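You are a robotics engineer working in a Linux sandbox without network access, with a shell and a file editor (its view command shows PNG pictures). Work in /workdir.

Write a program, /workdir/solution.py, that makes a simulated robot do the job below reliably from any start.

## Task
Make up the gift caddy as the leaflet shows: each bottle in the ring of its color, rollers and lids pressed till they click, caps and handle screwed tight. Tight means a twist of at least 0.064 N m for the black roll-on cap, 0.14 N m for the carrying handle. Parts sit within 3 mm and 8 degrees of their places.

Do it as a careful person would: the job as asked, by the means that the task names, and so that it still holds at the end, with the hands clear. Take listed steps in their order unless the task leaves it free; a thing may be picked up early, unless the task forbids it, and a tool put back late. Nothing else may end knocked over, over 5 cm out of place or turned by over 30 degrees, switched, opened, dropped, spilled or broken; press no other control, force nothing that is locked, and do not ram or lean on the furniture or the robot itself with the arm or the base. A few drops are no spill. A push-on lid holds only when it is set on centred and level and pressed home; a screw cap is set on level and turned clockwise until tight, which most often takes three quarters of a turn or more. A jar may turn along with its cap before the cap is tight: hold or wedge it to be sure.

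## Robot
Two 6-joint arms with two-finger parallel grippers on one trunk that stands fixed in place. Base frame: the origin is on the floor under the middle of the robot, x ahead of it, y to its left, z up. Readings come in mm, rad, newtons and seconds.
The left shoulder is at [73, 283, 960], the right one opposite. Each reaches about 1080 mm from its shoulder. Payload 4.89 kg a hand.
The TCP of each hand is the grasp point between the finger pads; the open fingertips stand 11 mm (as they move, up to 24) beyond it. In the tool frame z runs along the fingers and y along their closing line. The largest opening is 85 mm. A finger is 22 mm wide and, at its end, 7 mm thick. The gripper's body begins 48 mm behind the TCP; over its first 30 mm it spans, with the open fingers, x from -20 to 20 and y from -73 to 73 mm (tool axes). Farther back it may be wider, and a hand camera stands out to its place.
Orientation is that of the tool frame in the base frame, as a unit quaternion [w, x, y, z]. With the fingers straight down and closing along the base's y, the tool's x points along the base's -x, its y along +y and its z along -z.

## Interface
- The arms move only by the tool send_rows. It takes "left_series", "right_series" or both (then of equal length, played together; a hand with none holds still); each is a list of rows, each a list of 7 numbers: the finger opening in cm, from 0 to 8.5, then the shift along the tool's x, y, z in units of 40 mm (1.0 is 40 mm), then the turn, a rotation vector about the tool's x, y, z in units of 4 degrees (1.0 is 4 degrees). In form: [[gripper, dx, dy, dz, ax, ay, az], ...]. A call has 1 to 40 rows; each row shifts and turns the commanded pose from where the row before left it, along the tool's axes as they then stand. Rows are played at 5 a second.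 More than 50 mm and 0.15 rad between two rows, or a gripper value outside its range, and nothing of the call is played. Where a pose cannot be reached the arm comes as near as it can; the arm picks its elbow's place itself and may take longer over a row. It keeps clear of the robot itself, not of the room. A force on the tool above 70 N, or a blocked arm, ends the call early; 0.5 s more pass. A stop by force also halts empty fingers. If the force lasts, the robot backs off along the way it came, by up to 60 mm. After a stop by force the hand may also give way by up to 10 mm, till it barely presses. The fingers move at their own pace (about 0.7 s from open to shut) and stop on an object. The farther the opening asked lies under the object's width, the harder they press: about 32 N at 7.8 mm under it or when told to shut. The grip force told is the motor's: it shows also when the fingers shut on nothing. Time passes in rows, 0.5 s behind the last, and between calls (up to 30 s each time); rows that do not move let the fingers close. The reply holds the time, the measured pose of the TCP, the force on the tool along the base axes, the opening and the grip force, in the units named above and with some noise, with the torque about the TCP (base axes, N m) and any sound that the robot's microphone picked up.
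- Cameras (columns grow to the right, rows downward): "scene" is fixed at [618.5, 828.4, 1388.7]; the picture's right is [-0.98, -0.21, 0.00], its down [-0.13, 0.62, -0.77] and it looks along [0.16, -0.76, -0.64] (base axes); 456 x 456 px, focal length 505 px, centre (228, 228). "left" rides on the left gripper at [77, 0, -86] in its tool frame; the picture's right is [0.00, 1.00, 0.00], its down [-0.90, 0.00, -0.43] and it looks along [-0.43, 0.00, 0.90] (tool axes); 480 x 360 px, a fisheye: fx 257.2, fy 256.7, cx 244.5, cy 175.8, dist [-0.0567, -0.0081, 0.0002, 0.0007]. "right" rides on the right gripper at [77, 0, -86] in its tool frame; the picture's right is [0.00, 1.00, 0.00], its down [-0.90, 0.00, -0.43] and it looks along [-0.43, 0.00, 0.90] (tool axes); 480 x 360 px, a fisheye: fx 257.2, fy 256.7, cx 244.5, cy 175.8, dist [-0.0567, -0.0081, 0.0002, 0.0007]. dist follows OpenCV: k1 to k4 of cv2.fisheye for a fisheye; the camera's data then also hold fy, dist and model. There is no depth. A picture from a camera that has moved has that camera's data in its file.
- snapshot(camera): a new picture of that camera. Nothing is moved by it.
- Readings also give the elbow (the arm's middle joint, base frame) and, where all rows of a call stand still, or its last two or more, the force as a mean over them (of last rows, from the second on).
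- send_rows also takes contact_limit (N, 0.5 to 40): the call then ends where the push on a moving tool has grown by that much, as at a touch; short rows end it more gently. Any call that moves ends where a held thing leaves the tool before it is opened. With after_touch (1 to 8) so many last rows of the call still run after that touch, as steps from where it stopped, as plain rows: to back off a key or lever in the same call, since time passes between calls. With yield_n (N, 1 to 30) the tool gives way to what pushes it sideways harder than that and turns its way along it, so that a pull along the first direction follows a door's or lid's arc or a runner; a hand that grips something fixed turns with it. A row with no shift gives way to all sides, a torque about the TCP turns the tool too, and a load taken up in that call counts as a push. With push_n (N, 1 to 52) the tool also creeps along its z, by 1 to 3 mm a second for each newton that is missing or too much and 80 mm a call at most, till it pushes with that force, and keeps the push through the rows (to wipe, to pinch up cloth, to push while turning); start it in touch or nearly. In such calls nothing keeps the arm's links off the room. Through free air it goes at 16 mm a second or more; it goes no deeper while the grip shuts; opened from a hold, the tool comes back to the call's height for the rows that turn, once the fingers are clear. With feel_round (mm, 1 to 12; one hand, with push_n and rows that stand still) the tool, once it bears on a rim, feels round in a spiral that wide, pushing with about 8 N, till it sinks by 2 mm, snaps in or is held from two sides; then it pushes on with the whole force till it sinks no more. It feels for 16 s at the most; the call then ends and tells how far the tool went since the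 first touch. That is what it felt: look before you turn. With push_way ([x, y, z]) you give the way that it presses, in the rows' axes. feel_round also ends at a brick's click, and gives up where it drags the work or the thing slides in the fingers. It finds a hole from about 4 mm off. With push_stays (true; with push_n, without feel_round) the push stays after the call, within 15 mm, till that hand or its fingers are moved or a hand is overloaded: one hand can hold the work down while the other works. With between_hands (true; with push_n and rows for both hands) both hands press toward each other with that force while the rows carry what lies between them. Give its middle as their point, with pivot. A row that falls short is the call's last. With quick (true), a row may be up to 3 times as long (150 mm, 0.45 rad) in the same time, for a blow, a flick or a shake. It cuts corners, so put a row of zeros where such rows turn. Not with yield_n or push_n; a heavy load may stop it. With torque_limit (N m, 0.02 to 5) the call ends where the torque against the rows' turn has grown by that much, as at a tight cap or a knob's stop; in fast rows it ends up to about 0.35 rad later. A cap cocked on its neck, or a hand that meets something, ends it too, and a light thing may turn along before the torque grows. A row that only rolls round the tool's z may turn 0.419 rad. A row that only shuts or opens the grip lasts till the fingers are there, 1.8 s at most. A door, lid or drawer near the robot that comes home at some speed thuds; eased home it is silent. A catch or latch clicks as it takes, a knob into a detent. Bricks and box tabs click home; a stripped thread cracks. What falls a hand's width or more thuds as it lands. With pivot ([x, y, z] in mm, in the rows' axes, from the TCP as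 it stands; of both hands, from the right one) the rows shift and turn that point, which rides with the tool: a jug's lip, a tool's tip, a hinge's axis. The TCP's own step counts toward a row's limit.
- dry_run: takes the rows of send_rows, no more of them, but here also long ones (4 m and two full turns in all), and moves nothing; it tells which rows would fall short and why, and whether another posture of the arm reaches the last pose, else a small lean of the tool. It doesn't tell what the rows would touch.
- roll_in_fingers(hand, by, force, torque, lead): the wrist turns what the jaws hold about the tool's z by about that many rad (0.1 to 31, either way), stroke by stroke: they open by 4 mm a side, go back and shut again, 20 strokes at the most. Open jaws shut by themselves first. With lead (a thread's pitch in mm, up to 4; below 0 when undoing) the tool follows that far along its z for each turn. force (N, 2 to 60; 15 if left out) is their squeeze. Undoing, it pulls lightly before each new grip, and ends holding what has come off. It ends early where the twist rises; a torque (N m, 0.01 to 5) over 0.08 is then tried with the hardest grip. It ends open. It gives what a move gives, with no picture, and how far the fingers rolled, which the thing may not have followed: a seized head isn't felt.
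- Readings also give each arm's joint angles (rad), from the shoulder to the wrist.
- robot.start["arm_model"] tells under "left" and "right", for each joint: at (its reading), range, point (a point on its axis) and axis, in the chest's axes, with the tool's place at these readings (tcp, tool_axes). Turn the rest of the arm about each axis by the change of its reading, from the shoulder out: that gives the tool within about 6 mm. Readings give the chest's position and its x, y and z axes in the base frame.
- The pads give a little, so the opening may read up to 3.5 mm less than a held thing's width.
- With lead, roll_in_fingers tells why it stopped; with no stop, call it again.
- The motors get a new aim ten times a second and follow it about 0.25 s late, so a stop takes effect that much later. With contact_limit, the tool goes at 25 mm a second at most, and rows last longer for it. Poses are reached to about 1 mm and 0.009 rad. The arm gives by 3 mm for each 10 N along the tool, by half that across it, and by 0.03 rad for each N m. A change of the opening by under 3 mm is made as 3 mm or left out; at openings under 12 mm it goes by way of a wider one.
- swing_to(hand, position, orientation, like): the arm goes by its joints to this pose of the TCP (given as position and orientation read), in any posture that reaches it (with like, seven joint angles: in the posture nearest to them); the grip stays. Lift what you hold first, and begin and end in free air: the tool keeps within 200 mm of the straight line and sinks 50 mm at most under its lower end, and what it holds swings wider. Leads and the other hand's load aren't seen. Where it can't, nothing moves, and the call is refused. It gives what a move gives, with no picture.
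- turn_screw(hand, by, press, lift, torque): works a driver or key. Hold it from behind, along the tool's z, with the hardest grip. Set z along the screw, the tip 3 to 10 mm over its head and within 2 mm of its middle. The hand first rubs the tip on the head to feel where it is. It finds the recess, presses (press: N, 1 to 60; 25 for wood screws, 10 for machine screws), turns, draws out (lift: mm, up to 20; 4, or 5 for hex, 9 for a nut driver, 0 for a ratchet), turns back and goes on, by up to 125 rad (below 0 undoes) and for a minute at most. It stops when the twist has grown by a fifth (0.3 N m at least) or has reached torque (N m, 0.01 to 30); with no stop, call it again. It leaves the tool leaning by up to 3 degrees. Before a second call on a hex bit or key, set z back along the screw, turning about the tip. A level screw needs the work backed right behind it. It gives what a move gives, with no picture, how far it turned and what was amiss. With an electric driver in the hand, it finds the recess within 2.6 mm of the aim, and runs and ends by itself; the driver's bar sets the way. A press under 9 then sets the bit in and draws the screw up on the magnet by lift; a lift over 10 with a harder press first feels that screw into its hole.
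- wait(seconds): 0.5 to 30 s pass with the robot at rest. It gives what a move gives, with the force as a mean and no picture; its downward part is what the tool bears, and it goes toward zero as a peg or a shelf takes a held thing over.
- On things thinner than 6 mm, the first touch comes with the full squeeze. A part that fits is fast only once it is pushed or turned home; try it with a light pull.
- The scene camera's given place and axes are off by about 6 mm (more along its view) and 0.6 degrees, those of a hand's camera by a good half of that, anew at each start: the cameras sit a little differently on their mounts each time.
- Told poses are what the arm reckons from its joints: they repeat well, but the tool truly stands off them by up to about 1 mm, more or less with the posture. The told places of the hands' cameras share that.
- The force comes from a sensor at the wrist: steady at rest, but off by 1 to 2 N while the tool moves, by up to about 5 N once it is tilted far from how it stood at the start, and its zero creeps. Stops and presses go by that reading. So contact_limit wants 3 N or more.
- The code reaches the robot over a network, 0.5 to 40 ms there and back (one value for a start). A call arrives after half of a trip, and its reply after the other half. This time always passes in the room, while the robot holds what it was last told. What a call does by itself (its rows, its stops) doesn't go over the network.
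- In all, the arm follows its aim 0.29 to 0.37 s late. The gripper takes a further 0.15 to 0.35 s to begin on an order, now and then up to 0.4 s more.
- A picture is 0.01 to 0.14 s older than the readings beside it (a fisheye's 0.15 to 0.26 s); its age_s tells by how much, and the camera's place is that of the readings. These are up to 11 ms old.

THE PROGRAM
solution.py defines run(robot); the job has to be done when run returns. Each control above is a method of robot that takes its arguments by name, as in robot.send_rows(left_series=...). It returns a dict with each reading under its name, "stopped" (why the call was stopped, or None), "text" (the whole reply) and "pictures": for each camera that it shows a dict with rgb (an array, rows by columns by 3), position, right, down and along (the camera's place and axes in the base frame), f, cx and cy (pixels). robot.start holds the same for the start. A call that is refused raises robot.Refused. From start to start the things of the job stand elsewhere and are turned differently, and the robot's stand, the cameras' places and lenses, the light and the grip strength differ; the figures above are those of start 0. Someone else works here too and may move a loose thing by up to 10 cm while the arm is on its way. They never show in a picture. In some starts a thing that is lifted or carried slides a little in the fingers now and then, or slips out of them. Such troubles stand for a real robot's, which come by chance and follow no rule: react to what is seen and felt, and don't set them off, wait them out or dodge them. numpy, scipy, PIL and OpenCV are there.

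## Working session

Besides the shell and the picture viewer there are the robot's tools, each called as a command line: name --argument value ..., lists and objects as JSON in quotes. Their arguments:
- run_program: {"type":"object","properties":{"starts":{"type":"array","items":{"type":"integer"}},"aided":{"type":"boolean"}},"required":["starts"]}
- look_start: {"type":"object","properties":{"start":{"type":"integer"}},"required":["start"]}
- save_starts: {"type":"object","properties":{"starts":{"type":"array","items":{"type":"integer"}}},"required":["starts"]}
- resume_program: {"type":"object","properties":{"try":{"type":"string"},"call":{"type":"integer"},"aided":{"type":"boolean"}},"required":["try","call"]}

Start 0 reads:
t: 0.0
left_position: [696.3, 347.0, 1037.1]
left_orientation: [0.0, 0.0, 1.0, 0.0]
left_force: [0.0, 0.0, 0.0]
left_torque: [0.0, 0.0, 0.0]
left_gripper_width: 85.3
left_grasp_force: 0.1
left_joint angles: [-0.096, 0.342, 0.0, 1.438, 1.78, 1.571, -0.096]
left_elbow: [202.9, 426.9, 1359.9]
right_position: [538.3, -157.8, 1078.9]
right_orientation: [-0.001, 0.0, 1.0, 0.0]
right_force: [0.0, 0.0, 0.0]
right_torque: [0.0, 0.0, 0.0]
right_gripper_width: 85.3
right_grasp_force: 0.1
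right_joint angles: [0.253, 0.098, 0.0, 1.63, 1.728, 1.571, 0.253]
right_elbow: [98.8, -403.1, 1383.1]
chest position: [0.1, -0.0, 960.0]
chest axes: [[1.0, 0.0, 0.0], [0.0, 1.0, 0.0], [0.0, 0.0, 1.0]]
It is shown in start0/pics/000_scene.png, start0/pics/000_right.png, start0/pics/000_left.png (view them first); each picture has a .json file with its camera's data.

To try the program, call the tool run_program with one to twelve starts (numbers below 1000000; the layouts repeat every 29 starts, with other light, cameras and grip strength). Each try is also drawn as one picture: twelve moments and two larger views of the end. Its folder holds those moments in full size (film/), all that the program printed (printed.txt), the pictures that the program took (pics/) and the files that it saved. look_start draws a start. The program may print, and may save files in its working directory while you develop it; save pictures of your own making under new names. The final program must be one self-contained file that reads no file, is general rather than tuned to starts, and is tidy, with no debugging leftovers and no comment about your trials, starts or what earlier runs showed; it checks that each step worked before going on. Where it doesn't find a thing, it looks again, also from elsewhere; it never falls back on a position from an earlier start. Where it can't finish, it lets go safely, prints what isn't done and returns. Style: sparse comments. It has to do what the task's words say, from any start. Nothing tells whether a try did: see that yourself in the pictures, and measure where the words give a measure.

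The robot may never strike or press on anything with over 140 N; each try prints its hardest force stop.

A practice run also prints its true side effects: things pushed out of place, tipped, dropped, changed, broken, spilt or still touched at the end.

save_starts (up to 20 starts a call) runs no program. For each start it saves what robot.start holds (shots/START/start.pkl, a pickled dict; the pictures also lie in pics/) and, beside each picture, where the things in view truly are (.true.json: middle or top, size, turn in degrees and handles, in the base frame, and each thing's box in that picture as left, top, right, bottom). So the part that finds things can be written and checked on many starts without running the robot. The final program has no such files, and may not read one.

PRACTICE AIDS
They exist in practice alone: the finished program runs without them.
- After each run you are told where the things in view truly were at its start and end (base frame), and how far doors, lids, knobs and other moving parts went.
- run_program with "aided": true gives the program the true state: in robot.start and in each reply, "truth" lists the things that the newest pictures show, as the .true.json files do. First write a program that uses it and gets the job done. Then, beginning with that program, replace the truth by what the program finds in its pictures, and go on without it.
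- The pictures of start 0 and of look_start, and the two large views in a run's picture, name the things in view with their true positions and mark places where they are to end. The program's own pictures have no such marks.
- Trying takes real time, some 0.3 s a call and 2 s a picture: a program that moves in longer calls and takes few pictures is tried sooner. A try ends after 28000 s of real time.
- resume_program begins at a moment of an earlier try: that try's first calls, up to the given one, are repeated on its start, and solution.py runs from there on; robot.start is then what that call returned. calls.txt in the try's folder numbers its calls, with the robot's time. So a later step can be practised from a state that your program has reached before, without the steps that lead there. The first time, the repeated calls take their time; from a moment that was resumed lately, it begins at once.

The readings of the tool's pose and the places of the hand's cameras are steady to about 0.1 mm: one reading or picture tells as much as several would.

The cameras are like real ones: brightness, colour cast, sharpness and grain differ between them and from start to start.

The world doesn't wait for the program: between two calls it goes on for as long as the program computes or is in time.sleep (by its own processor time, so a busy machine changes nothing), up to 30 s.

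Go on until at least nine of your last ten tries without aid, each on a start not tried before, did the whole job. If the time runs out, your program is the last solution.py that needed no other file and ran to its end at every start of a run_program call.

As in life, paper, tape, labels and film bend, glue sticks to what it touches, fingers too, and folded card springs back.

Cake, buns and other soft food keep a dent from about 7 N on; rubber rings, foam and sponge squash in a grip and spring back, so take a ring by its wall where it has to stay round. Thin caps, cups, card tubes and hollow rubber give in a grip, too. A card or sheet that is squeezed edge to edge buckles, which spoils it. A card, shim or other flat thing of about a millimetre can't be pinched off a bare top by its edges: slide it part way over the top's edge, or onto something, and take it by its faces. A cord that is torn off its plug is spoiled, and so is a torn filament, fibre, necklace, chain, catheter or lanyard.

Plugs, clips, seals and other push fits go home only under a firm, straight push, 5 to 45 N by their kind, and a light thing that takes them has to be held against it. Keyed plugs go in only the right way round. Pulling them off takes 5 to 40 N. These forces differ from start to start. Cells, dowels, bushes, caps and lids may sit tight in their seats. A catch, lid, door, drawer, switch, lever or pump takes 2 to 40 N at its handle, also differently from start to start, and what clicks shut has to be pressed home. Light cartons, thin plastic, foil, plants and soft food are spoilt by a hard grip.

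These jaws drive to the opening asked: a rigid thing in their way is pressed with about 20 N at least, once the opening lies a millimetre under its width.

```bash
cd /workdir; ls -laR . | head -50; cat start0/pics/*.json
```

```text
.:
total 16
drwxr-xr-x  4 agent agent 4096 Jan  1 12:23 .
drwxr-xr-x 22 root  root  4096 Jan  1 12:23 ..
drwxr-xr-x  2 agent agent 4096 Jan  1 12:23 pics
drwxr-xr-x  3 agent agent 4096 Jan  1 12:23 start0

./pics:
total 8
drwxr-xr-x 2 agent agent 4096 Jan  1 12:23 .
drwxr-xr-x 4 agent agent 4096 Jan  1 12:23 ..

./start0:
total 12
drwxr-xr-x 3 agent agent 4096 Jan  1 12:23 .
drwxr-xr-x 4 agent agent 4096 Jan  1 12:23 ..
drwxr-xr-x 2 agent agent 4096 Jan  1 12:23 pics

./start0/pics:
total 852
drwxr-xr-x 2 agent agent   4096 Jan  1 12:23 .
drwxr-xr-x 3 agent agent   4096 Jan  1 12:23 ..
-rw-r--r-- 1 agent agent    267 Jan  1  1970 000_left.json
-rw-r--r-- 1 agent agent 267772 Jan  1  1970 000_left.png
-rw-r--r-- 1 agent agent    269 Jan  1  1970 000_right.json
-rw-r--r-- 1 agent agent 257309 Jan  1  1970 000_right.png
-rw-r--r-- 1 agent agent    197 Jan  1  1970 000_scene.json
-rw-r--r-- 1 agent agent 323444 Jan  1  1970 000_scene.png
{"position": [619.0, 346.7, 1122.7], "right": [-0.0009, 1.0, -0.0], "down": [0.9018, 0.0008, 0.4322], "along": [0.4322, 0.0004, -0.9018], "f": 257.2, "cx": 244.5, "cy": 175.8, "fy": 256.7, "dist": [-0.0567, -0.0081, 0.0002, 0.0007], "model": "fisheye", "age_s": 0.22}{"position": [461.5, -157.8, 1165.3], "right": [-0.0011, 1.0, 0.0005], "down": [0.9025, 0.0008, 0.4308], "along": [0.4308, 0.001, -0.9025], "f": 257.2, "cx": 244.5, "cy": 175.8, "fy": 256.7, "dist": [-0.0567, -0.0081, 0.0002, 0.0007], "model": "fisheye", "age_s": 0.21}{"position": [618.5, 828.4, 1388.7], "right": [-0.9786, -0.2057, 0.0], "down": [-0.1307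, 0.6216, -0.7724], "along": [0.1589, -0.7559, -0.6351], "f": 505.0, "cx": 228.0, "cy": 228.0, "age_s": 0.066}
```

View /workdir/start0/pics/000_scene.png

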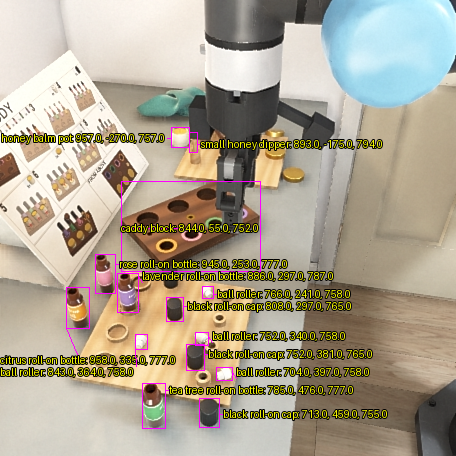

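View /workdir/start0/pics/000_right.png

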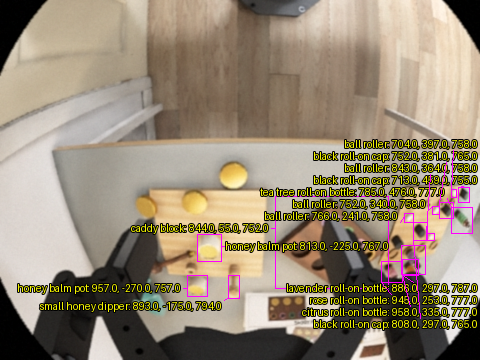

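View /workdir/start0/pics/000_left.png

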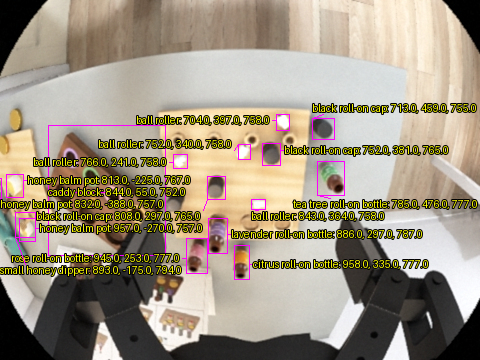

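save_starts --starts '[0,1,2,3,4,5,6,7,8,9,10,11,12,13,14,15,16,17,18,19]'

```text
shots/0: start.pkl, pics/000_scene.true.json, pics/000_right.true.json, pics/000_left.true.json
shots/1: start.pkl, pics/000_scene.true.json, pics/000_right.true.json, pics/000_left.true.json
shots/2: start.pkl, pics/000_scene.true.json, pics/000_right.true.json, pics/000_left.true.json
shots/3: start.pkl, pics/000_scene.true.json, pics/000_right.true.json, pics/000_left.true.json
shots/4: start.pkl, pics/000_scene.true.json, pics/000_right.true.json, pics/000_left.true.json
shots/5: start.pkl, pics/000_scene.true.json, pics/000_right.true.json, pics/000_left.true.json
shots/6: start.pkl, pics/000_scene.true.json, pics/000_right.true.json, pics/000_left.true.json
shots/7: start.pkl, pics/000_scene.true.json, pics/000_right.true.json, pics/000_left.true.json
shots/8: start.pkl, pics/000_scene.true.json, pics/000_right.true.json, pics/000_left.true.json
shots/9: start.pkl, pics/000_scene.true.json, pics/000_right.true.json, pics/000_left.true.json
shots/10: start.pkl, pics/000_scene.true.json, pics/000_right.true.json, pics/000_left.true.json
shots/11: start.pkl, pics/000_scene.true.json, pics/000_right.true.json, pics/000_left.true.json
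shots/12: start.pkl, pics/000_scene.true.json, pics/000_right.true.json, pics/000_left.true.json
shots/13: start.pkl, pics/000_scene.true.json, pics/000_right.true.json, pics/000_left.true.json
shots/14: start.pkl, pics/000_scene.true.json, pics/000_right.true.json, pics/000_left.true.json
shots/15: start.pkl, pics/000_scene.true.json, pics/000_right.true.json, pics/000_left.true.json
shots/16: start.pkl, pics/000_scene.true.json, pics/000_right.true.json, pics/000_left.true.json
shots/17: start.pkl, pics/000_scene.true.json, pics/000_right.true.json, pics/000_left.true.json
shots/18: start.pkl, pics/000_scene.true.json, pics/000_right.true.json, pics/000_left.true.json
shots/19: start.pkl, pics/000_scene.true.json, pics/000_right.true.json, pics/000_left.true.json
```

look_start --start 1

```text
t: 0.0
left_position: [562.6, 283.5, 1016.7]
left_orientation: [0.0, 0.0, 1.0, 0.0]
left_force: [0.0, 0.0, 0.0]
left_torque: [0.0, 0.0, 0.0]
left_gripper_width: 85.3
left_grasp_force: 0.0
left_joint angles: [0.005, 0.075, 0.0, 1.82, 1.895, 1.571, 0.005]
left_elbow: [92.0, 412.9, 1384.0]
right_position: [672.5, -330.6, 1036.9]
right_orientation: [0.0, 0.0, 1.0, 0.0]
right_force: [0.0, 0.0, 0.0]
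right_torque: [0.0, 0.0, 0.0]
right_gripper_width: 85.3
right_grasp_force: 0.0
right_joint angles: [-0.073, 0.291, 0.0, 1.504, 1.798, 1.571, -0.073]
right_elbow: [183.0, -422.0, 1367.0]
chest position: [0.0, 0.1, 960.1]
chest axes: [[1.0, 0.0, 0.0], [0.0, 1.0, 0.0], [0.0, 0.0, 1.0]]
pictures: runs/002_start1/pics/000_scene.png, runs/002_start1/pics/000_right.png, runs/002_start1/pics/000_left.png
```

```bash
cd /workdir; ls -R shots/0 runs; for c in scene left right; do echo; echo $c; cat shots/0/pics/000_$c.true.json; done; python3 -c "
import pickle
d=pickle.load(open('shots/0/start.pkl','rb'))
for k,v in d.items():
    if k!='pictures': print(k,':',v)
for k,v in d['pictures'].items(): print(k,{a:(b if a!='rgb' else b.shape) for a,b in v.items()})
"; nproc; free -g; python3 -V; pip list 2>/dev/null
```

```text
runs:
002_start1

runs/002_start1:
pics

runs/002_start1/pics:
000_left.json
000_left.png
000_right.json
000_right.png
000_scene.json
000_scene.png

shots/0:
pics
start.pkl

shots/0/pics:
000_left.json
000_left.png
000_left.true.json
000_right.json
000_right.png
000_right.true.json
000_scene.json
000_scene.png
000_scene.true.json

scene
{"time_s": 0.0, "things": [{"name": "caddy block", "centre": [844.0, 55.0, 752.0], "size": [230.0, 156.0, 25.0], "yaw": 48.0, "tilt": 0, "foot_top_z": [740.0, 765.0], "box": [121, 181, 260, 271]}, {"name": "lavender roll-on bottle", "centre": [886.0, 297.0, 787.0], "size": [26.0, 26.0, 74.0], "yaw": -90.0, "tilt": 0, "foot_top_z": [750.0, 824.0], "box": [117, 273, 138, 312]}, {"name": "tea tree roll-on bottle", "centre": [785.0, 476.0, 777.0], "size": [26.0, 26.0, 74.0], "yaw": -64.0, "tilt": 0, "foot_top_z": [740.0, 814.0], "box": [142, 383, 165, 428]}, {"name": "rose roll-on bottle", "centre": [945.0, 253.0, 777.0], "size": [26.0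, 26.0, 74.0], "yaw": -39.0, "tilt": 0, "foot_top_z": [740.0, 814.0], "box": [95, 254, 115, 293]}, {"name": "citrus roll-on bottle", "centre": [958.0, 335.0, 777.0], "size": [26.0, 26.0, 74.0], "yaw": 166.0, "tilt": 0, "foot_top_z": [740.0, 814.0], "box": [66, 287, 89, 328]}, {"name": "honey balm pot", "centre": [957.0, -270.0, 757.0], "size": [44.0, 44.0, 35.0], "yaw": -130.0, "tilt": 0, "foot_top_z": [740.0, 775.0], "box": [171, 127, 189, 147]}, {"name": "honey balm pot", "centre": [813.0, -225.0, 767.0], "size": [44.0, 44.0, 35.0], "yaw": -90.0, "tilt": 0, "foot_top_z": [750.0, 785.0]}, {"name": "honey balm pot", "centre": [832.0, -388.0, 757.0], "size": [44.0, 44.0, 35.0], "yaw": -153.0, "tilt": 0, "foot_top_z": [740.0, 775.0]}, {"name": "small honey dipper", "centre": [893.0, -175.0, 794.0], "size": [22.0, 22.0, 89.0], "yaw": -90.0, "tilt": 0, "foot_top_z": [750.0, 839.0], "box": [189, 132, 197, 152]}, {"name": "ball roller", "centre": [752.0, 340.0, 758.0], "size": [16.0, 16.0, 22.0], "yaw": 61.0, "tilt": 90, "foot_top_z": [749.0, 767.0], "box": [195, 332, 208, 345]}, {"name": "black roll-on cap", "centre": [713.0, 459.0, 755.0], "size": [26.0, 26.0, 31.0], "yaw": -20.0, "tilt": 0, "foot_top_z": [740.0, 771.0], "box": [199, 398, 219, 427]}, {"name": "ball roller", "centre": [843.0, 364.0, 758.0], "size": [16.0, 16.0, 22.0], "yaw": 1.0, "tilt": 90, "foot_top_z": [749.0, 767.0], "box": [135, 334, 147, 349]}, {"name": "black roll-on cap", "centre": [752.0, 381.0, 765.0], "size": [26.0, 26.0, 31.0], "yaw": -2.0, "tilt": 0, "foot_top_z": [750.0, 781.0], "box": [186, 344, 204, 370]}, {"name": "ball roller", "centre": [704.0, 397.0, 758.0], "size": [16.0, 16.0, 22.0], "yaw": -54.0, "tilt": 90, "foot_top_z": [749.0, 767.0], "box": [216, 367, 232, 380]}, {"name": "black roll-on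 cap", "centre": [808.0, 297.0, 765.0], "size": [26.0, 26.0, 31.0], "yaw": -90.0, "tilt": 0, "foot_top_z": [750.0, 781.0], "box": [166, 297, 183, 321]}, {"name": "ball roller", "centre": [766.0, 241.0, 758.0], "size": [16.0, 16.0, 22.0], "yaw": 37.0, "tilt": 90, "foot_top_z": [749.0, 767.0], "box": [202, 286, 213, 298]}]}
left
{"time_s": 0.0, "things": [{"name": "caddy block", "centre": [844.0, 55.0, 752.0], "size": [230.0, 156.0, 25.0], "yaw": 48.0, "tilt": 0, "foot_top_z": [740.0, 765.0], "box": [48, 125, 165, 255]}, {"name": "lavender roll-on bottle", "centre": [886.0, 297.0, 787.0], "size": [26.0, 26.0, 74.0], "yaw": -90.0, "tilt": 0, "foot_top_z": [750.0, 824.0], "box": [208, 218, 227, 253]}, {"name": "tea tree roll-on bottle", "centre": [785.0, 476.0, 777.0], "size": [26.0, 26.0, 74.0], "yaw": -64.0, "tilt": 0, "foot_top_z": [740.0, 814.0], "box": [317, 161, 344, 195]}, {"name": "rose roll-on bottle", "centre": [945.0, 253.0, 777.0], "size": [26.0, 26.0, 74.0], "yaw": -39.0, "tilt": 0, "foot_top_z": [740.0, 814.0], "box": [186, 238, 207, 273]}, {"name": "citrus roll-on bottle", "centre": [958.0, 335.0, 777.0], "size": [26.0, 26.0, 74.0], "yaw": 166.0, "tilt": 0, "foot_top_z": [740.0, 814.0], "box": [234, 245, 249, 279]}, {"name": "honey balm pot", "centre": [957.0, -270.0, 757.0], "size": [44.0, 44.0, 35.0], "yaw": -130.0, "tilt": 0, "foot_top_z": [740.0, 775.0], "box": [19, 218, 35, 241]}, {"name": "honey balm pot", "centre": [813.0, -225.0, 767.0], "size": [44.0, 44.0, 35.0], "yaw": -90.0, "tilt": 0, "foot_top_z": [750.0, 785.0], "box": [6, 174, 23, 197]}, {"name": "honey balm pot", "centre": [832.0, -388.0, 757.0], "size": [44.0, 44.0, 35.0], "yaw": -153.0, "tilt": 0, "foot_top_z": [740.0, 775.0], "box": [-12, 178, 1, 198]}, {"name": "small honey dipper", "centre":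 [893.0, -175.0, 794.0], "size": [22.0, 22.0, 89.0], "yaw": -90.0, "tilt": 0, "foot_top_z": [750.0, 839.0], "box": [15, 212, 35, 237]}, {"name": "ball roller", "centre": [752.0, 340.0, 758.0], "size": [16.0, 16.0, 22.0], "yaw": 61.0, "tilt": 90, "foot_top_z": [749.0, 767.0], "box": [238, 144, 250, 159]}, {"name": "black roll-on cap", "centre": [713.0, 459.0, 755.0], "size": [26.0, 26.0, 31.0], "yaw": -20.0, "tilt": 0, "foot_top_z": [740.0, 771.0], "box": [312, 118, 334, 139]}, {"name": "ball roller", "centre": [843.0, 364.0, 758.0], "size": [16.0, 16.0, 22.0], "yaw": 1.0, "tilt": 90, "foot_top_z": [749.0, 767.0], "box": [251, 199, 265, 209]}, {"name": "black roll-on cap", "centre": [752.0, 381.0, 765.0], "size": [26.0, 26.0, 31.0], "yaw": -2.0, "tilt": 0, "foot_top_z": [750.0, 781.0], "box": [262, 143, 280, 165]}, {"name": "ball roller", "centre": [704.0, 397.0, 758.0], "size": [16.0, 16.0, 22.0], "yaw": -54.0, "tilt": 90, "foot_top_z": [749.0, 767.0], "box": [276, 114, 289, 130]}, {"name": "black roll-on cap", "centre": [808.0, 297.0, 765.0], "size": [26.0, 26.0, 31.0], "yaw": -90.0, "tilt": 0, "foot_top_z": [750.0, 781.0], "box": [207, 176, 225, 199]}, {"name": "ball roller", "centre": [766.0, 241.0, 758.0], "size": [16.0, 16.0, 22.0], "yaw": 37.0, "tilt": 90, "foot_top_z": [749.0, 767.0], "box": [173, 154, 187, 168]}]}
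right
{"time_s": 0.0, "things": [{"name": "caddy block", "centre": [844.0, 55.0, 752.0], "size": [230.0, 156.0, 25.0], "yaw": 48.0, "tilt": 0, "foot_top_z": [740.0, 765.0], "box": [275, 196, 388, 288]}, {"name": "lavender roll-on bottle", "centre": [886.0, 297.0, 787.0], "size": [26.0, 26.0, 74.0], "yaw": -90.0, "tilt": 0, "foot_top_z": [750.0, 824.0], "box": [401, 245, 425, 274]}, {"name": "tea tree roll-on bottle", "centre": [785.0, 476.0, 777.0], "size": [26.0, 26.0, 74.0], "yaw": -64.0, "tilt": 0, "foot_top_z": [740.0, 814.0], "box": [451, 207, 472, 233]}, {"name": "rose roll-on bottle", "centre": [945.0, 253.0, 777.0], "size": [26.0, 26.0, 74.0], "yaw": -39.0, "tilt": 0, "foot_top_z": [740.0, 814.0], "box": [381, 261, 402, 282]}, {"name": "citrus roll-on bottle", "centre": [958.0, 335.0, 777.0], "size": [26.0, 26.0, 74.0], "yaw": 166.0, "tilt": 0, "foot_top_z": [740.0, 814.0], "box": [402, 259, 418, 275]}, {"name": "honey balm pot", "centre": [957.0, -270.0, 757.0], "size": [44.0, 44.0, 35.0], "yaw": -130.0, "tilt": 0, "foot_top_z": [740.0, 775.0], "box": [187, 275, 207, 296]}, {"name": "honey balm pot", "centre": [813.0, -225.0, 767.0], "size": [44.0, 44.0, 35.0], "yaw": -90.0, "tilt": 0, "foot_top_z": [750.0, 785.0], "box": [197, 234, 221, 261]}, {"name": "honey balm pot", "centre": [832.0, -388.0, 757.0], "size": [44.0, 44.0, 35.0], "yaw": -153.0, "tilt": 0, "foot_top_z": [740.0, 775.0]}, {"name": "small honey dipper", "centre": [893.0, -175.0, 794.0], "size": [22.0, 22.0, 89.0], "yaw": -90.0, "tilt": 0, "foot_top_z": [750.0, 839.0], "box": [228, 275, 239, 298]}, {"name": "ball roller", "centre": [752.0, 340.0, 758.0], "size": [16.0, 16.0, 22.0], "yaw": 61.0, "tilt": 90, "foot_top_z": [749.0, 767.0], "box": [432, 206, 439, 214]}, {"name": "black roll-on cap", "centre":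 [713.0, 459.0, 755.0], "size": [26.0, 26.0, 31.0], "yaw": -20.0, "tilt": 0, "foot_top_z": [740.0, 771.0], "box": [458, 187, 469, 202]}, {"name": "ball roller", "centre": [843.0, 364.0, 758.0], "size": [16.0, 16.0, 22.0], "yaw": 1.0, "tilt": 90, "foot_top_z": [749.0, 767.0], "box": [426, 233, 434, 240]}, {"name": "black roll-on cap", "centre": [752.0, 381.0, 765.0], "size": [26.0, 26.0, 31.0], "yaw": -2.0, "tilt": 0, "foot_top_z": [750.0, 781.0], "box": [439, 202, 453, 218]}, {"name": "ball roller", "centre": [704.0, 397.0, 758.0], "size": [16.0, 16.0, 22.0], "yaw": -54.0, "tilt": 90, "foot_top_z": [749.0, 767.0], "box": [451, 189, 456, 197]}, {"name": "black roll-on cap", "centre": [808.0, 297.0, 765.0], "size": [26.0, 26.0, 31.0], "yaw": -90.0, "tilt": 0, "foot_top_z": [750.0, 781.0], "box": [413, 222, 427, 240]}, {"name": "ball roller", "centre": [766.0, 241.0, 758.0], "size": [16.0, 16.0, 22.0], "yaw": 37.0, "tilt": 90, "foot_top_z": [749.0, 767.0], "box": [404, 213, 413, 222]}]}stopped : None
text : t: 0.0
left_position: [696.3, 347.0, 1037.1]
left_orientation: [0.0, 0.0, 1.0, 0.0]
left_force: [0.0, 0.0, 0.0]
left_torque: [0.0, 0.0, 0.0]
left_gripper_width: 85.3
left_grasp_force: 0.1
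left_joint angles: [-0.096, 0.342, 0.0, 1.438, 1.78, 1.571, -0.096]
left_elbow: [202.9, 426.9, 1359.9]
right_position: [538.3, -157.8, 1078.9]
right_orientation: [-0.001, 0.0, 1.0, 0.0]
right_force: [0.0, 0.0, 0.0]
right_torque: [0.0, 0.0, 0.0]
right_gripper_width: 85.3
right_grasp_force: 0.1
right_joint angles: [0.253, 0.098, 0.0, 1.63, 1.728, 1.571, 0.253]
right_elbow: [98.8, -403.1, 1383.1]
chest position: [0.1, -0.0, 960.0]
chest axes: [[1.0, 0.0, 0.0], [0.0, 1.0, 0.0], [0.0, 0.0, 1.0]]
t : 0.0
left_position : [696.3, 347.0, 1037.1]
left_orientation : [0.0, 0.0, 1.0, 0.0]
left_force : [0.0, 0.0, 0.0]
left_torque : [0.0, 0.0, 0.0]
left_gripper_width : 85.3
left_grasp_force : 0.1
left_joint angles : [-0.096, 0.342, 0.0, 1.438, 1.78, 1.571, -0.096]
left_elbow : [202.9, 426.9, 1359.9]
right_position : [538.3, -157.8, 1078.9]
right_orientation : [-0.001, 0.0, 1.0, 0.0]
right_force : [0.0, 0.0, 0.0]
right_torque : [0.0, 0.0, 0.0]
right_gripper_width : 85.3
right_grasp_force : 0.1
right_joint angles : [0.253, 0.098, 0.0, 1.63, 1.728, 1.571, 0.253]
right_elbow : [98.8, -403.1, 1383.1]
chest position : [0.1, -0.0, 960.0]
chest axes : [[1.0, 0.0, 0.0], [0.0, 1.0, 0.0], [0.0, 0.0, 1.0]]
arm_model : {'left': {'at': [-0.09652, 0.34226, 0.0, 1.43763, 1.78041, 1.57045, -0.09687], 'range': [[-2.96706, 2.96706], [-1.65806, 1.95477], [0.0, 0.0], [0.03491, 2.86234], [-1.15192, 4.76475], [-2.96706, 2.96706], [-3.05433, 3.05433]], 'point': [[60.0, 420.0, 0.0], [73.3, 282.6, 0.0], [73.3, 282.6, 0.0], [202.6, 426.8, 400.4], [584.3, 463.7, 319.0], [596.6, 337.3, 319.0], [696.1, 346.9, 219.0]], 'axis': [[0.0, 0.0, -1.0], [-0.0964, 0.9953, 0.0], [0.0, 0.0, 0.0], [-0.0964, 0.9953, 0.0], [0.0964, -0.9953, 0.0], [0.9953, 0.0964, 0.0005], [-0.0005, 0.0002, 1.0]], 'slides': [False, False, False, False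, False, False, False], 'tcp': [696.2, 346.9, 77.0], 'tool_axes': [[-1.0, 0.0003, -0.0005], [0.0003, 1.0, -0.0002], [0.0005, -0.0002, -1.0]]}, 'right': {'at': [0.2529, 0.09844, 0.0, 1.63049, 1.72805, 1.5701, 0.25272], 'range': [[-2.96706, 2.96706], [-1.65806, 1.95477], [0.0, 0.0], [0.03491, 2.86234], [-1.15192, 4.76475], [-2.96706, 2.96706], [-3.05433, 3.05433]], 'point': [[60.0, -420.0, 0.0], [25.5, -286.4, 0.0], [25.5, -286.4, 0.0], [98.7, -402.8, 422.9], [473.5, -305.9, 361.2], [441.7, -182.9, 361.2], [538.4, -157.9, 261.1]], 'axis': [[0.0, 0.0, 1.0], [-0.2503, 0.9682, 0.0], [0.0, 0.0, 0.0], [-0.2503, 0.9682, 0.0], [0.2503, -0.9682, 0.0], [-0.9682, -0.2503, 0.001], [-0.0012, 0.0004, -1.0]], 'slides': [False, False, False, False, False, False, False], 'tcp': [538.2, -157.8, 119.0], 'tool_axes': [[-1.0, -0.0002, 0.0012], [-0.0002, 1.0, 0.0004], [-0.0012, 0.0004, -1.0]]}}
scene {'position': array([ 618.5,  828.4, 1388.7]), 'right': array([-0.9786, -0.2057,  0.    ]), 'down': array([-0.1307,  0.6216, -0.7724]), 'along': array([ 0.1589, -0.7559, -0.6351]), 'f': 505.0, 'cx': 228.0, 'cy': 228.0, 'age_s': 0.066, 'rgb': (456, 456, 3)}
right {'position': array([ 461.5, -157.8, 1165.3]), 'right': array([-1.1e-03,  1.0e+00,  5.0e-04]), 'down': array([9.025e-01, 8.000e-04, 4.308e-01]), 'along': array([ 0.4308,  0.001 , -0.9025]), 'f': 257.2, 'cx': 244.5, 'cy': 175.8, 'fy': 256.7, 'dist': array([-0.0567, -0.0081,  0.0002,  0.0007]), 'model': 'fisheye', 'age_s': 0.21, 'rgb': (360, 480, 3)}
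left {'position': array([ 619. ,  346.7, 1122.7]), 'right': array([-9.e-04,  1.e+00, -0.e+00]), 'down': array([9.018e-01, 8.000e-04, 4.322e-01]), 'along': array([ 4.322e-01,  4.000e-04, -9.018e-01]), 'f': 257.2, 'cx': 244.5, 'cy': 175.8, 'fy': 256.7, 'dist': array([-0.0567, -0.0081,  0.0002,  0.0007]), 'model': 'fisheye', 'age_s': 0.22, 'rgb': (360, 480, 3)}
2
               total        used        free      shared  buff/cache   available
Mem:               3           0           3           0           0           3
Swap:              0           0           0
Python 3.13.15
```

View /workdir/runs/002_start1/pics/000_scene.png

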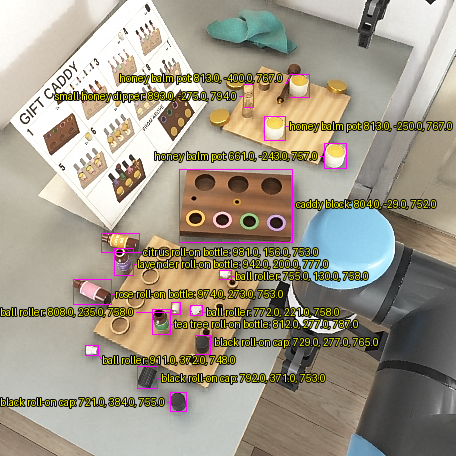

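```bash
cd /workdir; mkdir -p v; cat > show.py <<'E'
import sys
from PIL import Image
def up(p,s=2,box=None):
    im=Image.open(p).convert('RGB')
    if box: im=im.crop(box)
    return im.resize((int(im.width*s),int(im.height*s)),Image.LANCZOS)
def grid(ims,n):
    w=max(i.width for i in ims);h=max(i.height for i in ims)
    r=(len(ims)+n-1)//n
    o=Image.new('RGB',(w*n,h*r))
    for k,i in enumerate(ims): o.paste(i,((k%n)*w,(k//n)*h))
    return o
E
python3 -c "
from show import *
up('shots/1/pics/000_scene.png',3).save('v/a.png')
grid([up(f'shots/{i}/pics/000_scene.png',1) for i in range(12)],4).save('v/b.png')
"
python3 - <<'E'
import json
for s in range(20):
    d={}
    for c in ['scene','left','right']:
        for t in json.load(open(f'shots/{s}/pics/000_{c}.true.json'))['things']:
            d[(t['name'],tuple(t['centre']))]=t
    print('start',s)
    if s<4:
      for k in sorted(d): 
        t=d[k];print('  ',t['name'],t['centre'],t['size'],t['yaw'],t['tilt'],t['foot_top_z'],[k for k in t if k not in('name','centre','size','yaw','tilt','foot_top_z','box')])
    else: print(len(d),sorted(set(k[0] for k in d)) if s<6 else '')
E
```

```text
start 0
   ball roller [704.0, 397.0, 758.0] [16.0, 16.0, 22.0] -54.0 90 [749.0, 767.0] []
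   ball roller [752.0, 340.0, 758.0] [16.0, 16.0, 22.0] 61.0 90 [749.0, 767.0] []
   ball roller [766.0, 241.0, 758.0] [16.0, 16.0, 22.0] 37.0 90 [749.0, 767.0] []
   ball roller [843.0, 364.0, 758.0] [16.0, 16.0, 22.0] 1.0 90 [749.0, 767.0] []
   black roll-on cap [713.0, 459.0, 755.0] [26.0, 26.0, 31.0] -20.0 0 [740.0, 771.0] []
   black roll-on cap [752.0, 381.0, 765.0] [26.0, 26.0, 31.0] -2.0 0 [750.0, 781.0] []
   black roll-on cap [808.0, 297.0, 765.0] [26.0, 26.0, 31.0] -90.0 0 [750.0, 781.0] []
   caddy block [844.0, 55.0, 752.0] [230.0, 156.0, 25.0] 48.0 0 [740.0, 765.0] []
   citrus roll-on bottle [958.0, 335.0, 777.0] [26.0, 26.0, 74.0] 166.0 0 [740.0, 814.0] []
   honey balm pot [813.0, -225.0, 767.0] [44.0, 44.0, 35.0] -90.0 0 [750.0, 785.0] []
   honey balm pot [832.0, -388.0, 757.0] [44.0, 44.0, 35.0] -153.0 0 [740.0, 775.0] []
   honey balm pot [957.0, -270.0, 757.0] [44.0, 44.0, 35.0] -130.0 0 [740.0, 775.0] []
   lavender roll-on bottle [886.0, 297.0, 787.0] [26.0, 26.0, 74.0] -90.0 0 [750.0, 824.0] []
   rose roll-on bottle [945.0, 253.0, 777.0] [26.0, 26.0, 74.0] -39.0 0 [740.0, 814.0] []
   small honey dipper [893.0, -175.0, 794.0] [22.0, 22.0, 89.0] -90.0 0 [750.0, 839.0] []
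   tea tree roll-on bottle [785.0, 476.0, 777.0] [26.0, 26.0, 74.0] -64.0 0 [740.0, 814.0] []
start 1
   ball roller [755.0, 130.0, 758.0] [16.0, 16.0, 22.0] -73.0 90 [749.0, 767.0] []
   ball roller [772.0, 221.0, 758.0] [16.0, 16.0, 22.0] -32.0 90 [749.0, 767.0] []
   ball roller [808.0, 235.0, 758.0] [16.0, 16.0, 22.0] -165.0 90 [747.0, 769.0] []
   ball roller [911.0, 372.0, 748.0] [16.0, 16.0, 22.0] -161.0 90 [740.0, 756.0] []
   black roll-on cap [721.0, 384.0, 755.0] [26.0, 26.0, 31.0] 59.0 0 [740.0, 771.0] []
   black roll-on cap [729.0, 277.0, 765.0] [26.0, 26.0, 31.0] 168.0 0 [750.0, 781.0] []
   black roll-on cap [792.0, 371.0, 753.0] [26.0, 26.0, 31.0] 8.0 90 [734.0, 771.0] []
   caddy block [804.0, -29.0, 752.0] [230.0, 156.0, 25.0] 22.0 0 [740.0, 765.0] []
   citrus roll-on bottle [981.0, 156.0, 753.0] [26.0, 26.0, 74.0] -79.0 90 [737.0, 768.0] []
   honey balm pot [661.0, -243.0, 757.0] [44.0, 44.0, 35.0] 75.0 0 [740.0, 775.0] []
   honey balm pot [813.0, -400.0, 767.0] [44.0, 44.0, 35.0] -90.0 0 [750.0, 785.0] []
   honey balm pot [813.0, -250.0, 767.0] [44.0, 44.0, 35.0] -90.0 0 [750.0, 785.0] []
   lavender roll-on bottle [942.0, 200.0, 777.0] [26.0, 26.0, 74.0] -156.0 0 [740.0, 814.0] []
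   rose roll-on bottle [974.0, 273.0, 753.0] [26.0, 26.0, 74.0] 90.0 90 [736.0, 770.0] []
   small honey dipper [893.0, -275.0, 794.0] [22.0, 22.0, 89.0] -90.0 0 [750.0, 839.0] []
   tea tree roll-on bottle [812.0, 277.0, 787.0] [26.0, 26.0, 74.0] -39.0 0 [750.0, 824.0] []
start 2
   ball roller [775.0, 410.0, 748.0] [16.0, 16.0, 22.0] 36.0 90 [740.0, 756.0] []
   ball roller [803.0, 168.0, 758.0] [16.0, 16.0, 22.0] -8.0 90 [750.0, 766.0] []
   ball roller [826.0, 480.0, 748.0] [16.0, 16.0, 22.0] -51.0 90 [738.0, 759.0] []
   ball roller [838.0, 421.0, 748.0] [16.0, 16.0, 22.0] 71.0 90 [740.0, 756.0] []
   black roll-on cap [761.0, 280.0, 765.0] [26.0, 26.0, 31.0] -47.0 0 [750.0, 781.0] []
   black roll-on cap [833.0, 352.0, 765.0] [26.0, 26.0, 31.0] 41.0 0 [750.0, 781.0] []
   black roll-on cap [957.0, 415.0, 755.0] [26.0, 26.0, 31.0] -103.0 0 [740.0, 771.0] []
   caddy block [793.0, -21.0, 752.0] [230.0, 156.0, 25.0] -21.0 0 [740.0, 765.0] []
   citrus roll-on bottle [992.0, 325.0, 777.0] [26.0, 26.0, 74.0] 28.0 0 [740.0, 814.0] []
   honey balm pot [713.0, -271.0, 757.0] [44.0, 44.0, 35.0] -1.0 0 [740.0, 775.0] []
   honey balm pot [850.0, -427.0, 757.0] [44.0, 44.0, 35.0] -120.0 0 [740.0, 775.0] []
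   honey balm pot [997.0, -212.0, 763.0] [44.0, 44.0, 35.0] -113.0 17 [738.0, 788.0] []
   lavender roll-on bottle [1014.0, 258.0, 777.0] [26.0, 26.0, 74.0] -133.0 0 [740.0, 814.0] []
   rose roll-on bottle [1006.0, 194.0, 777.0] [26.0, 26.0, 74.0] 4.0 0 [740.0, 814.0] []
   small honey dipper [943.0, -225.0, 794.0] [22.0, 22.0, 89.0] -90.0 0 [750.0, 839.0] []
   tea tree roll-on bottle [902.0, 352.0, 787.0] [26.0, 26.0, 74.0] 96.0 0 [750.0, 824.0] []
start 3
   ball roller [727.0, 317.0, 758.0] [16.0, 16.0, 22.0] -106.0 90 [749.0, 767.0] []
   ball roller [733.0, 241.0, 765.0] [16.0, 16.0, 22.0] -90.0 0 [754.0, 776.0] []
   ball roller [765.0, 312.0, 758.0] [16.0, 16.0, 22.0] -70.0 90 [749.0, 767.0] []
   ball roller [765.0, 401.0, 758.0] [16.0, 16.0, 22.0] -73.0 90 [749.0, 767.0] []
   black roll-on cap [704.0, 465.0, 755.0] [26.0, 26.0, 31.0] 68.0 0 [740.0, 771.0] []
   black roll-on cap [834.0, 354.0, 765.0] [26.0, 26.0, 31.0] -44.0 0 [750.0, 781.0] []
   black roll-on cap [841.0, 297.0, 765.0] [26.0, 26.0, 31.0] -27.0 0 [750.0, 781.0] []
   caddy block [775.0, 54.0, 752.0] [230.0, 156.0, 25.0] 39.0 0 [740.0, 765.0] []
   citrus roll-on bottle [886.0, 353.0, 787.0] [26.0, 26.0, 74.0] -90.0 0 [750.0, 824.0] []
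   honey balm pot [743.0, -377.0, 757.0] [44.0, 44.0, 35.0] -157.0 0 [740.0, 775.0] []
   honey balm pot [804.0, -156.0, 767.0] [44.0, 44.0, 35.0] -87.0 0 [750.0, 785.0] []
   honey balm pot [808.0, -231.0, 767.0] [44.0, 44.0, 35.0] -87.0 0 [750.0, 785.0] []
   lavender roll-on bottle [944.0, 276.0, 777.0] [26.0, 26.0, 74.0] 127.0 0 [740.0, 814.0] []
   rose roll-on bottle [979.0, 300.0, 753.0] [26.0, 26.0, 74.0] 87.0 90 [735.0, 771.0] []
   small honey dipper [885.0, -177.0, 794.0] [22.0, 22.0, 89.0] -87.0 0 [750.0, 839.0] []
   tea tree roll-on bottle [841.0, 457.0, 777.0] [26.0, 26.0, 74.0] 149.0 0 [740.0, 814.0] []
start 4
16 ['ball roller', 'black roll-on cap', 'caddy block', 'citrus roll-on bottle', 'honey balm pot', 'lavender roll-on bottle', 'rose roll-on bottle', 'small honey dipper', 'tea tree roll-on bottle']
start 5
16 ['ball roller', 'black roll-on cap', 'caddy block', 'citrus roll-on bottle', 'honey balm pot', 'lavender roll-on bottle', 'rose roll-on bottle', 'small honey dipper', 'tea tree roll-on bottle']
start 6
16 
start 7
16 
start 8
16 
start 9
16 
start 10
16 
start 11
16 
start 12
16 
start 13
16 
start 14
16 
start 15
16 
start 16
16 
start 17
16 
start 18
16 
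start 19
16 
```

View /workdir/v/a.png

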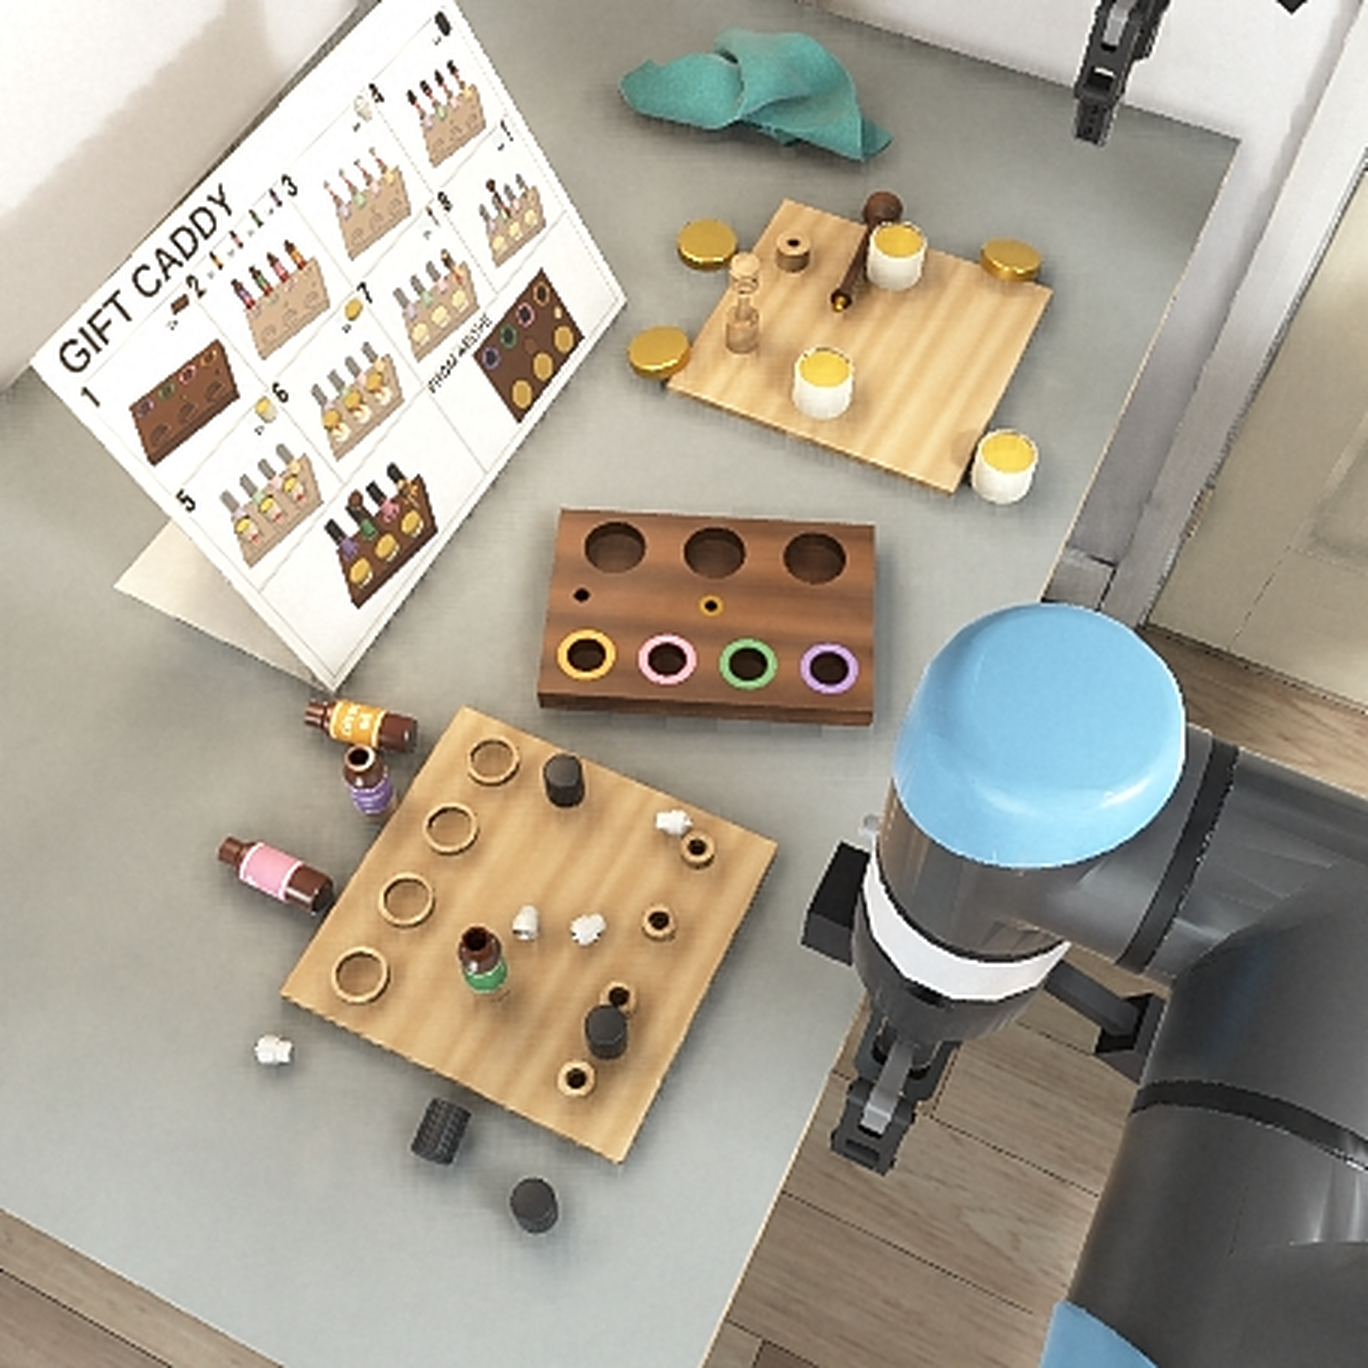

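View /workdir/v/b.png

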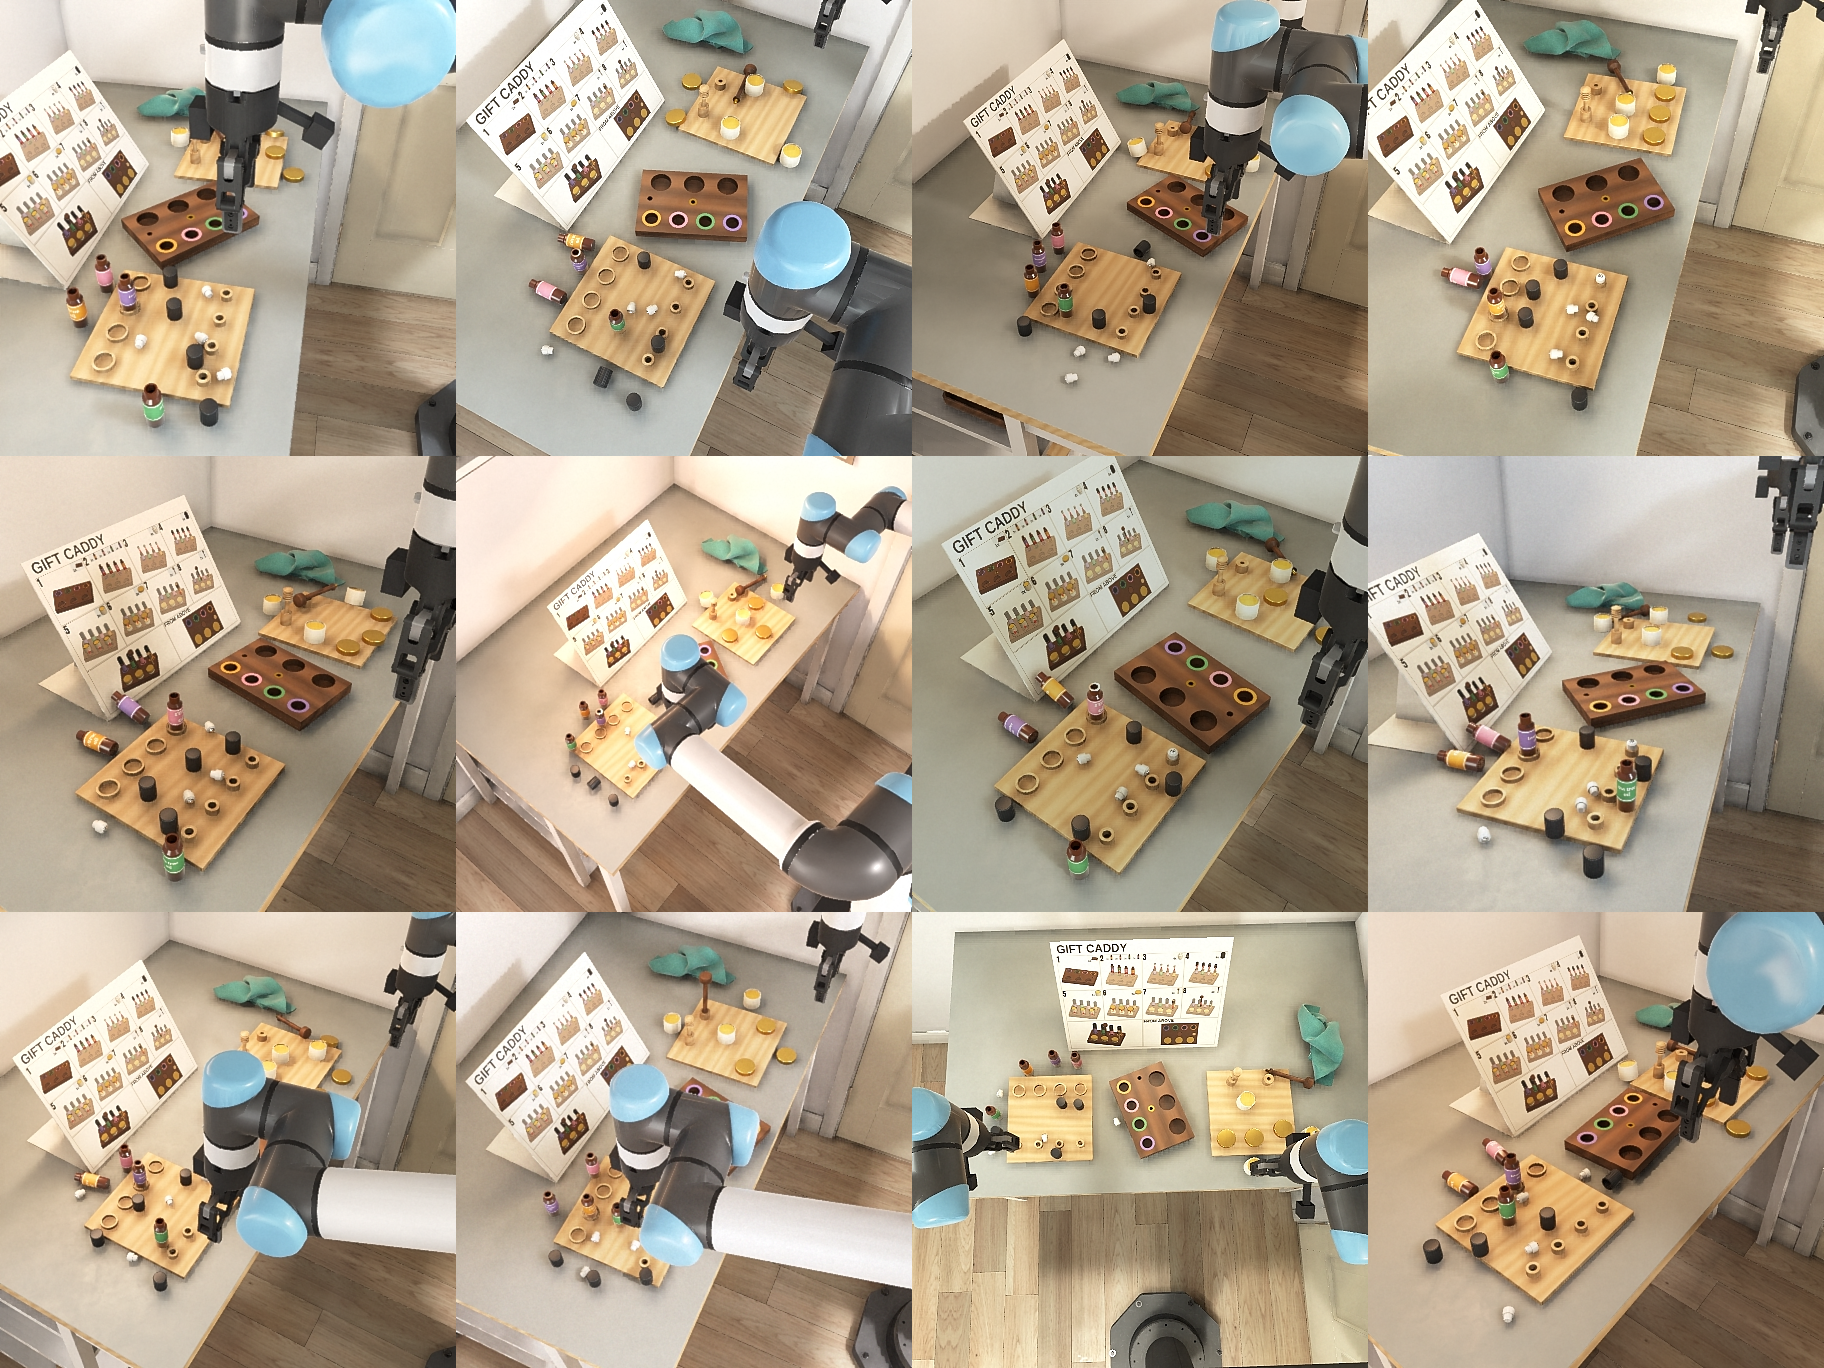

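save_starts --starts '[20,21,22,23,24,25,26,27,28,29,30,31,32,33,34,35,36,37,38,39]'

```text
shots/20: start.pkl, pics/000_scene.true.json, pics/000_right.true.json, pics/000_left.true.json
shots/21: start.pkl, pics/000_scene.true.json, pics/000_right.true.json, pics/000_left.true.json
shots/22: start.pkl, pics/000_scene.true.json, pics/000_right.true.json, pics/000_left.true.json
shots/23: start.pkl, pics/000_scene.true.json, pics/000_right.true.json, pics/000_left.true.json
shots/24: start.pkl, pics/000_scene.true.json, pics/000_right.true.json, pics/000_left.true.json
shots/25: start.pkl, pics/000_scene.true.json, pics/000_right.true.json, pics/000_left.true.json
shots/26: start.pkl, pics/000_scene.true.json, pics/000_right.true.json, pics/000_left.true.json
shots/27: start.pkl, pics/000_scene.true.json, pics/000_right.true.json, pics/000_left.true.json
shots/28: start.pkl, pics/000_scene.true.json, pics/000_right.true.json, pics/000_left.true.json
shots/29: start.pkl, pics/000_scene.true.json, pics/000_right.true.json, pics/000_left.true.json
shots/30: start.pkl, pics/000_scene.true.json, pics/000_right.true.json, pics/000_left.true.json
shots/31: start.pkl, pics/000_scene.true.json, pics/000_right.true.json, pics/000_left.true.json
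shots/32: start.pkl, pics/000_scene.true.json, pics/000_right.true.json, pics/000_left.true.json
shots/33: start.pkl, pics/000_scene.true.json, pics/000_right.true.json, pics/000_left.true.json
shots/34: start.pkl, pics/000_scene.true.json, pics/000_right.true.json, pics/000_left.true.json
shots/35: start.pkl, pics/000_scene.true.json, pics/000_right.true.json, pics/000_left.true.json
shots/36: start.pkl, pics/000_scene.true.json, pics/000_right.true.json, pics/000_left.true.json
shots/37: start.pkl, pics/000_scene.true.json, pics/000_right.true.json, pics/000_left.true.json
shots/38: start.pkl, pics/000_scene.true.json, pics/000_right.true.json, pics/000_left.true.json
shots/39: start.pkl, pics/000_scene.true.json, pics/000_right.true.json, pics/000_left.true.json
```

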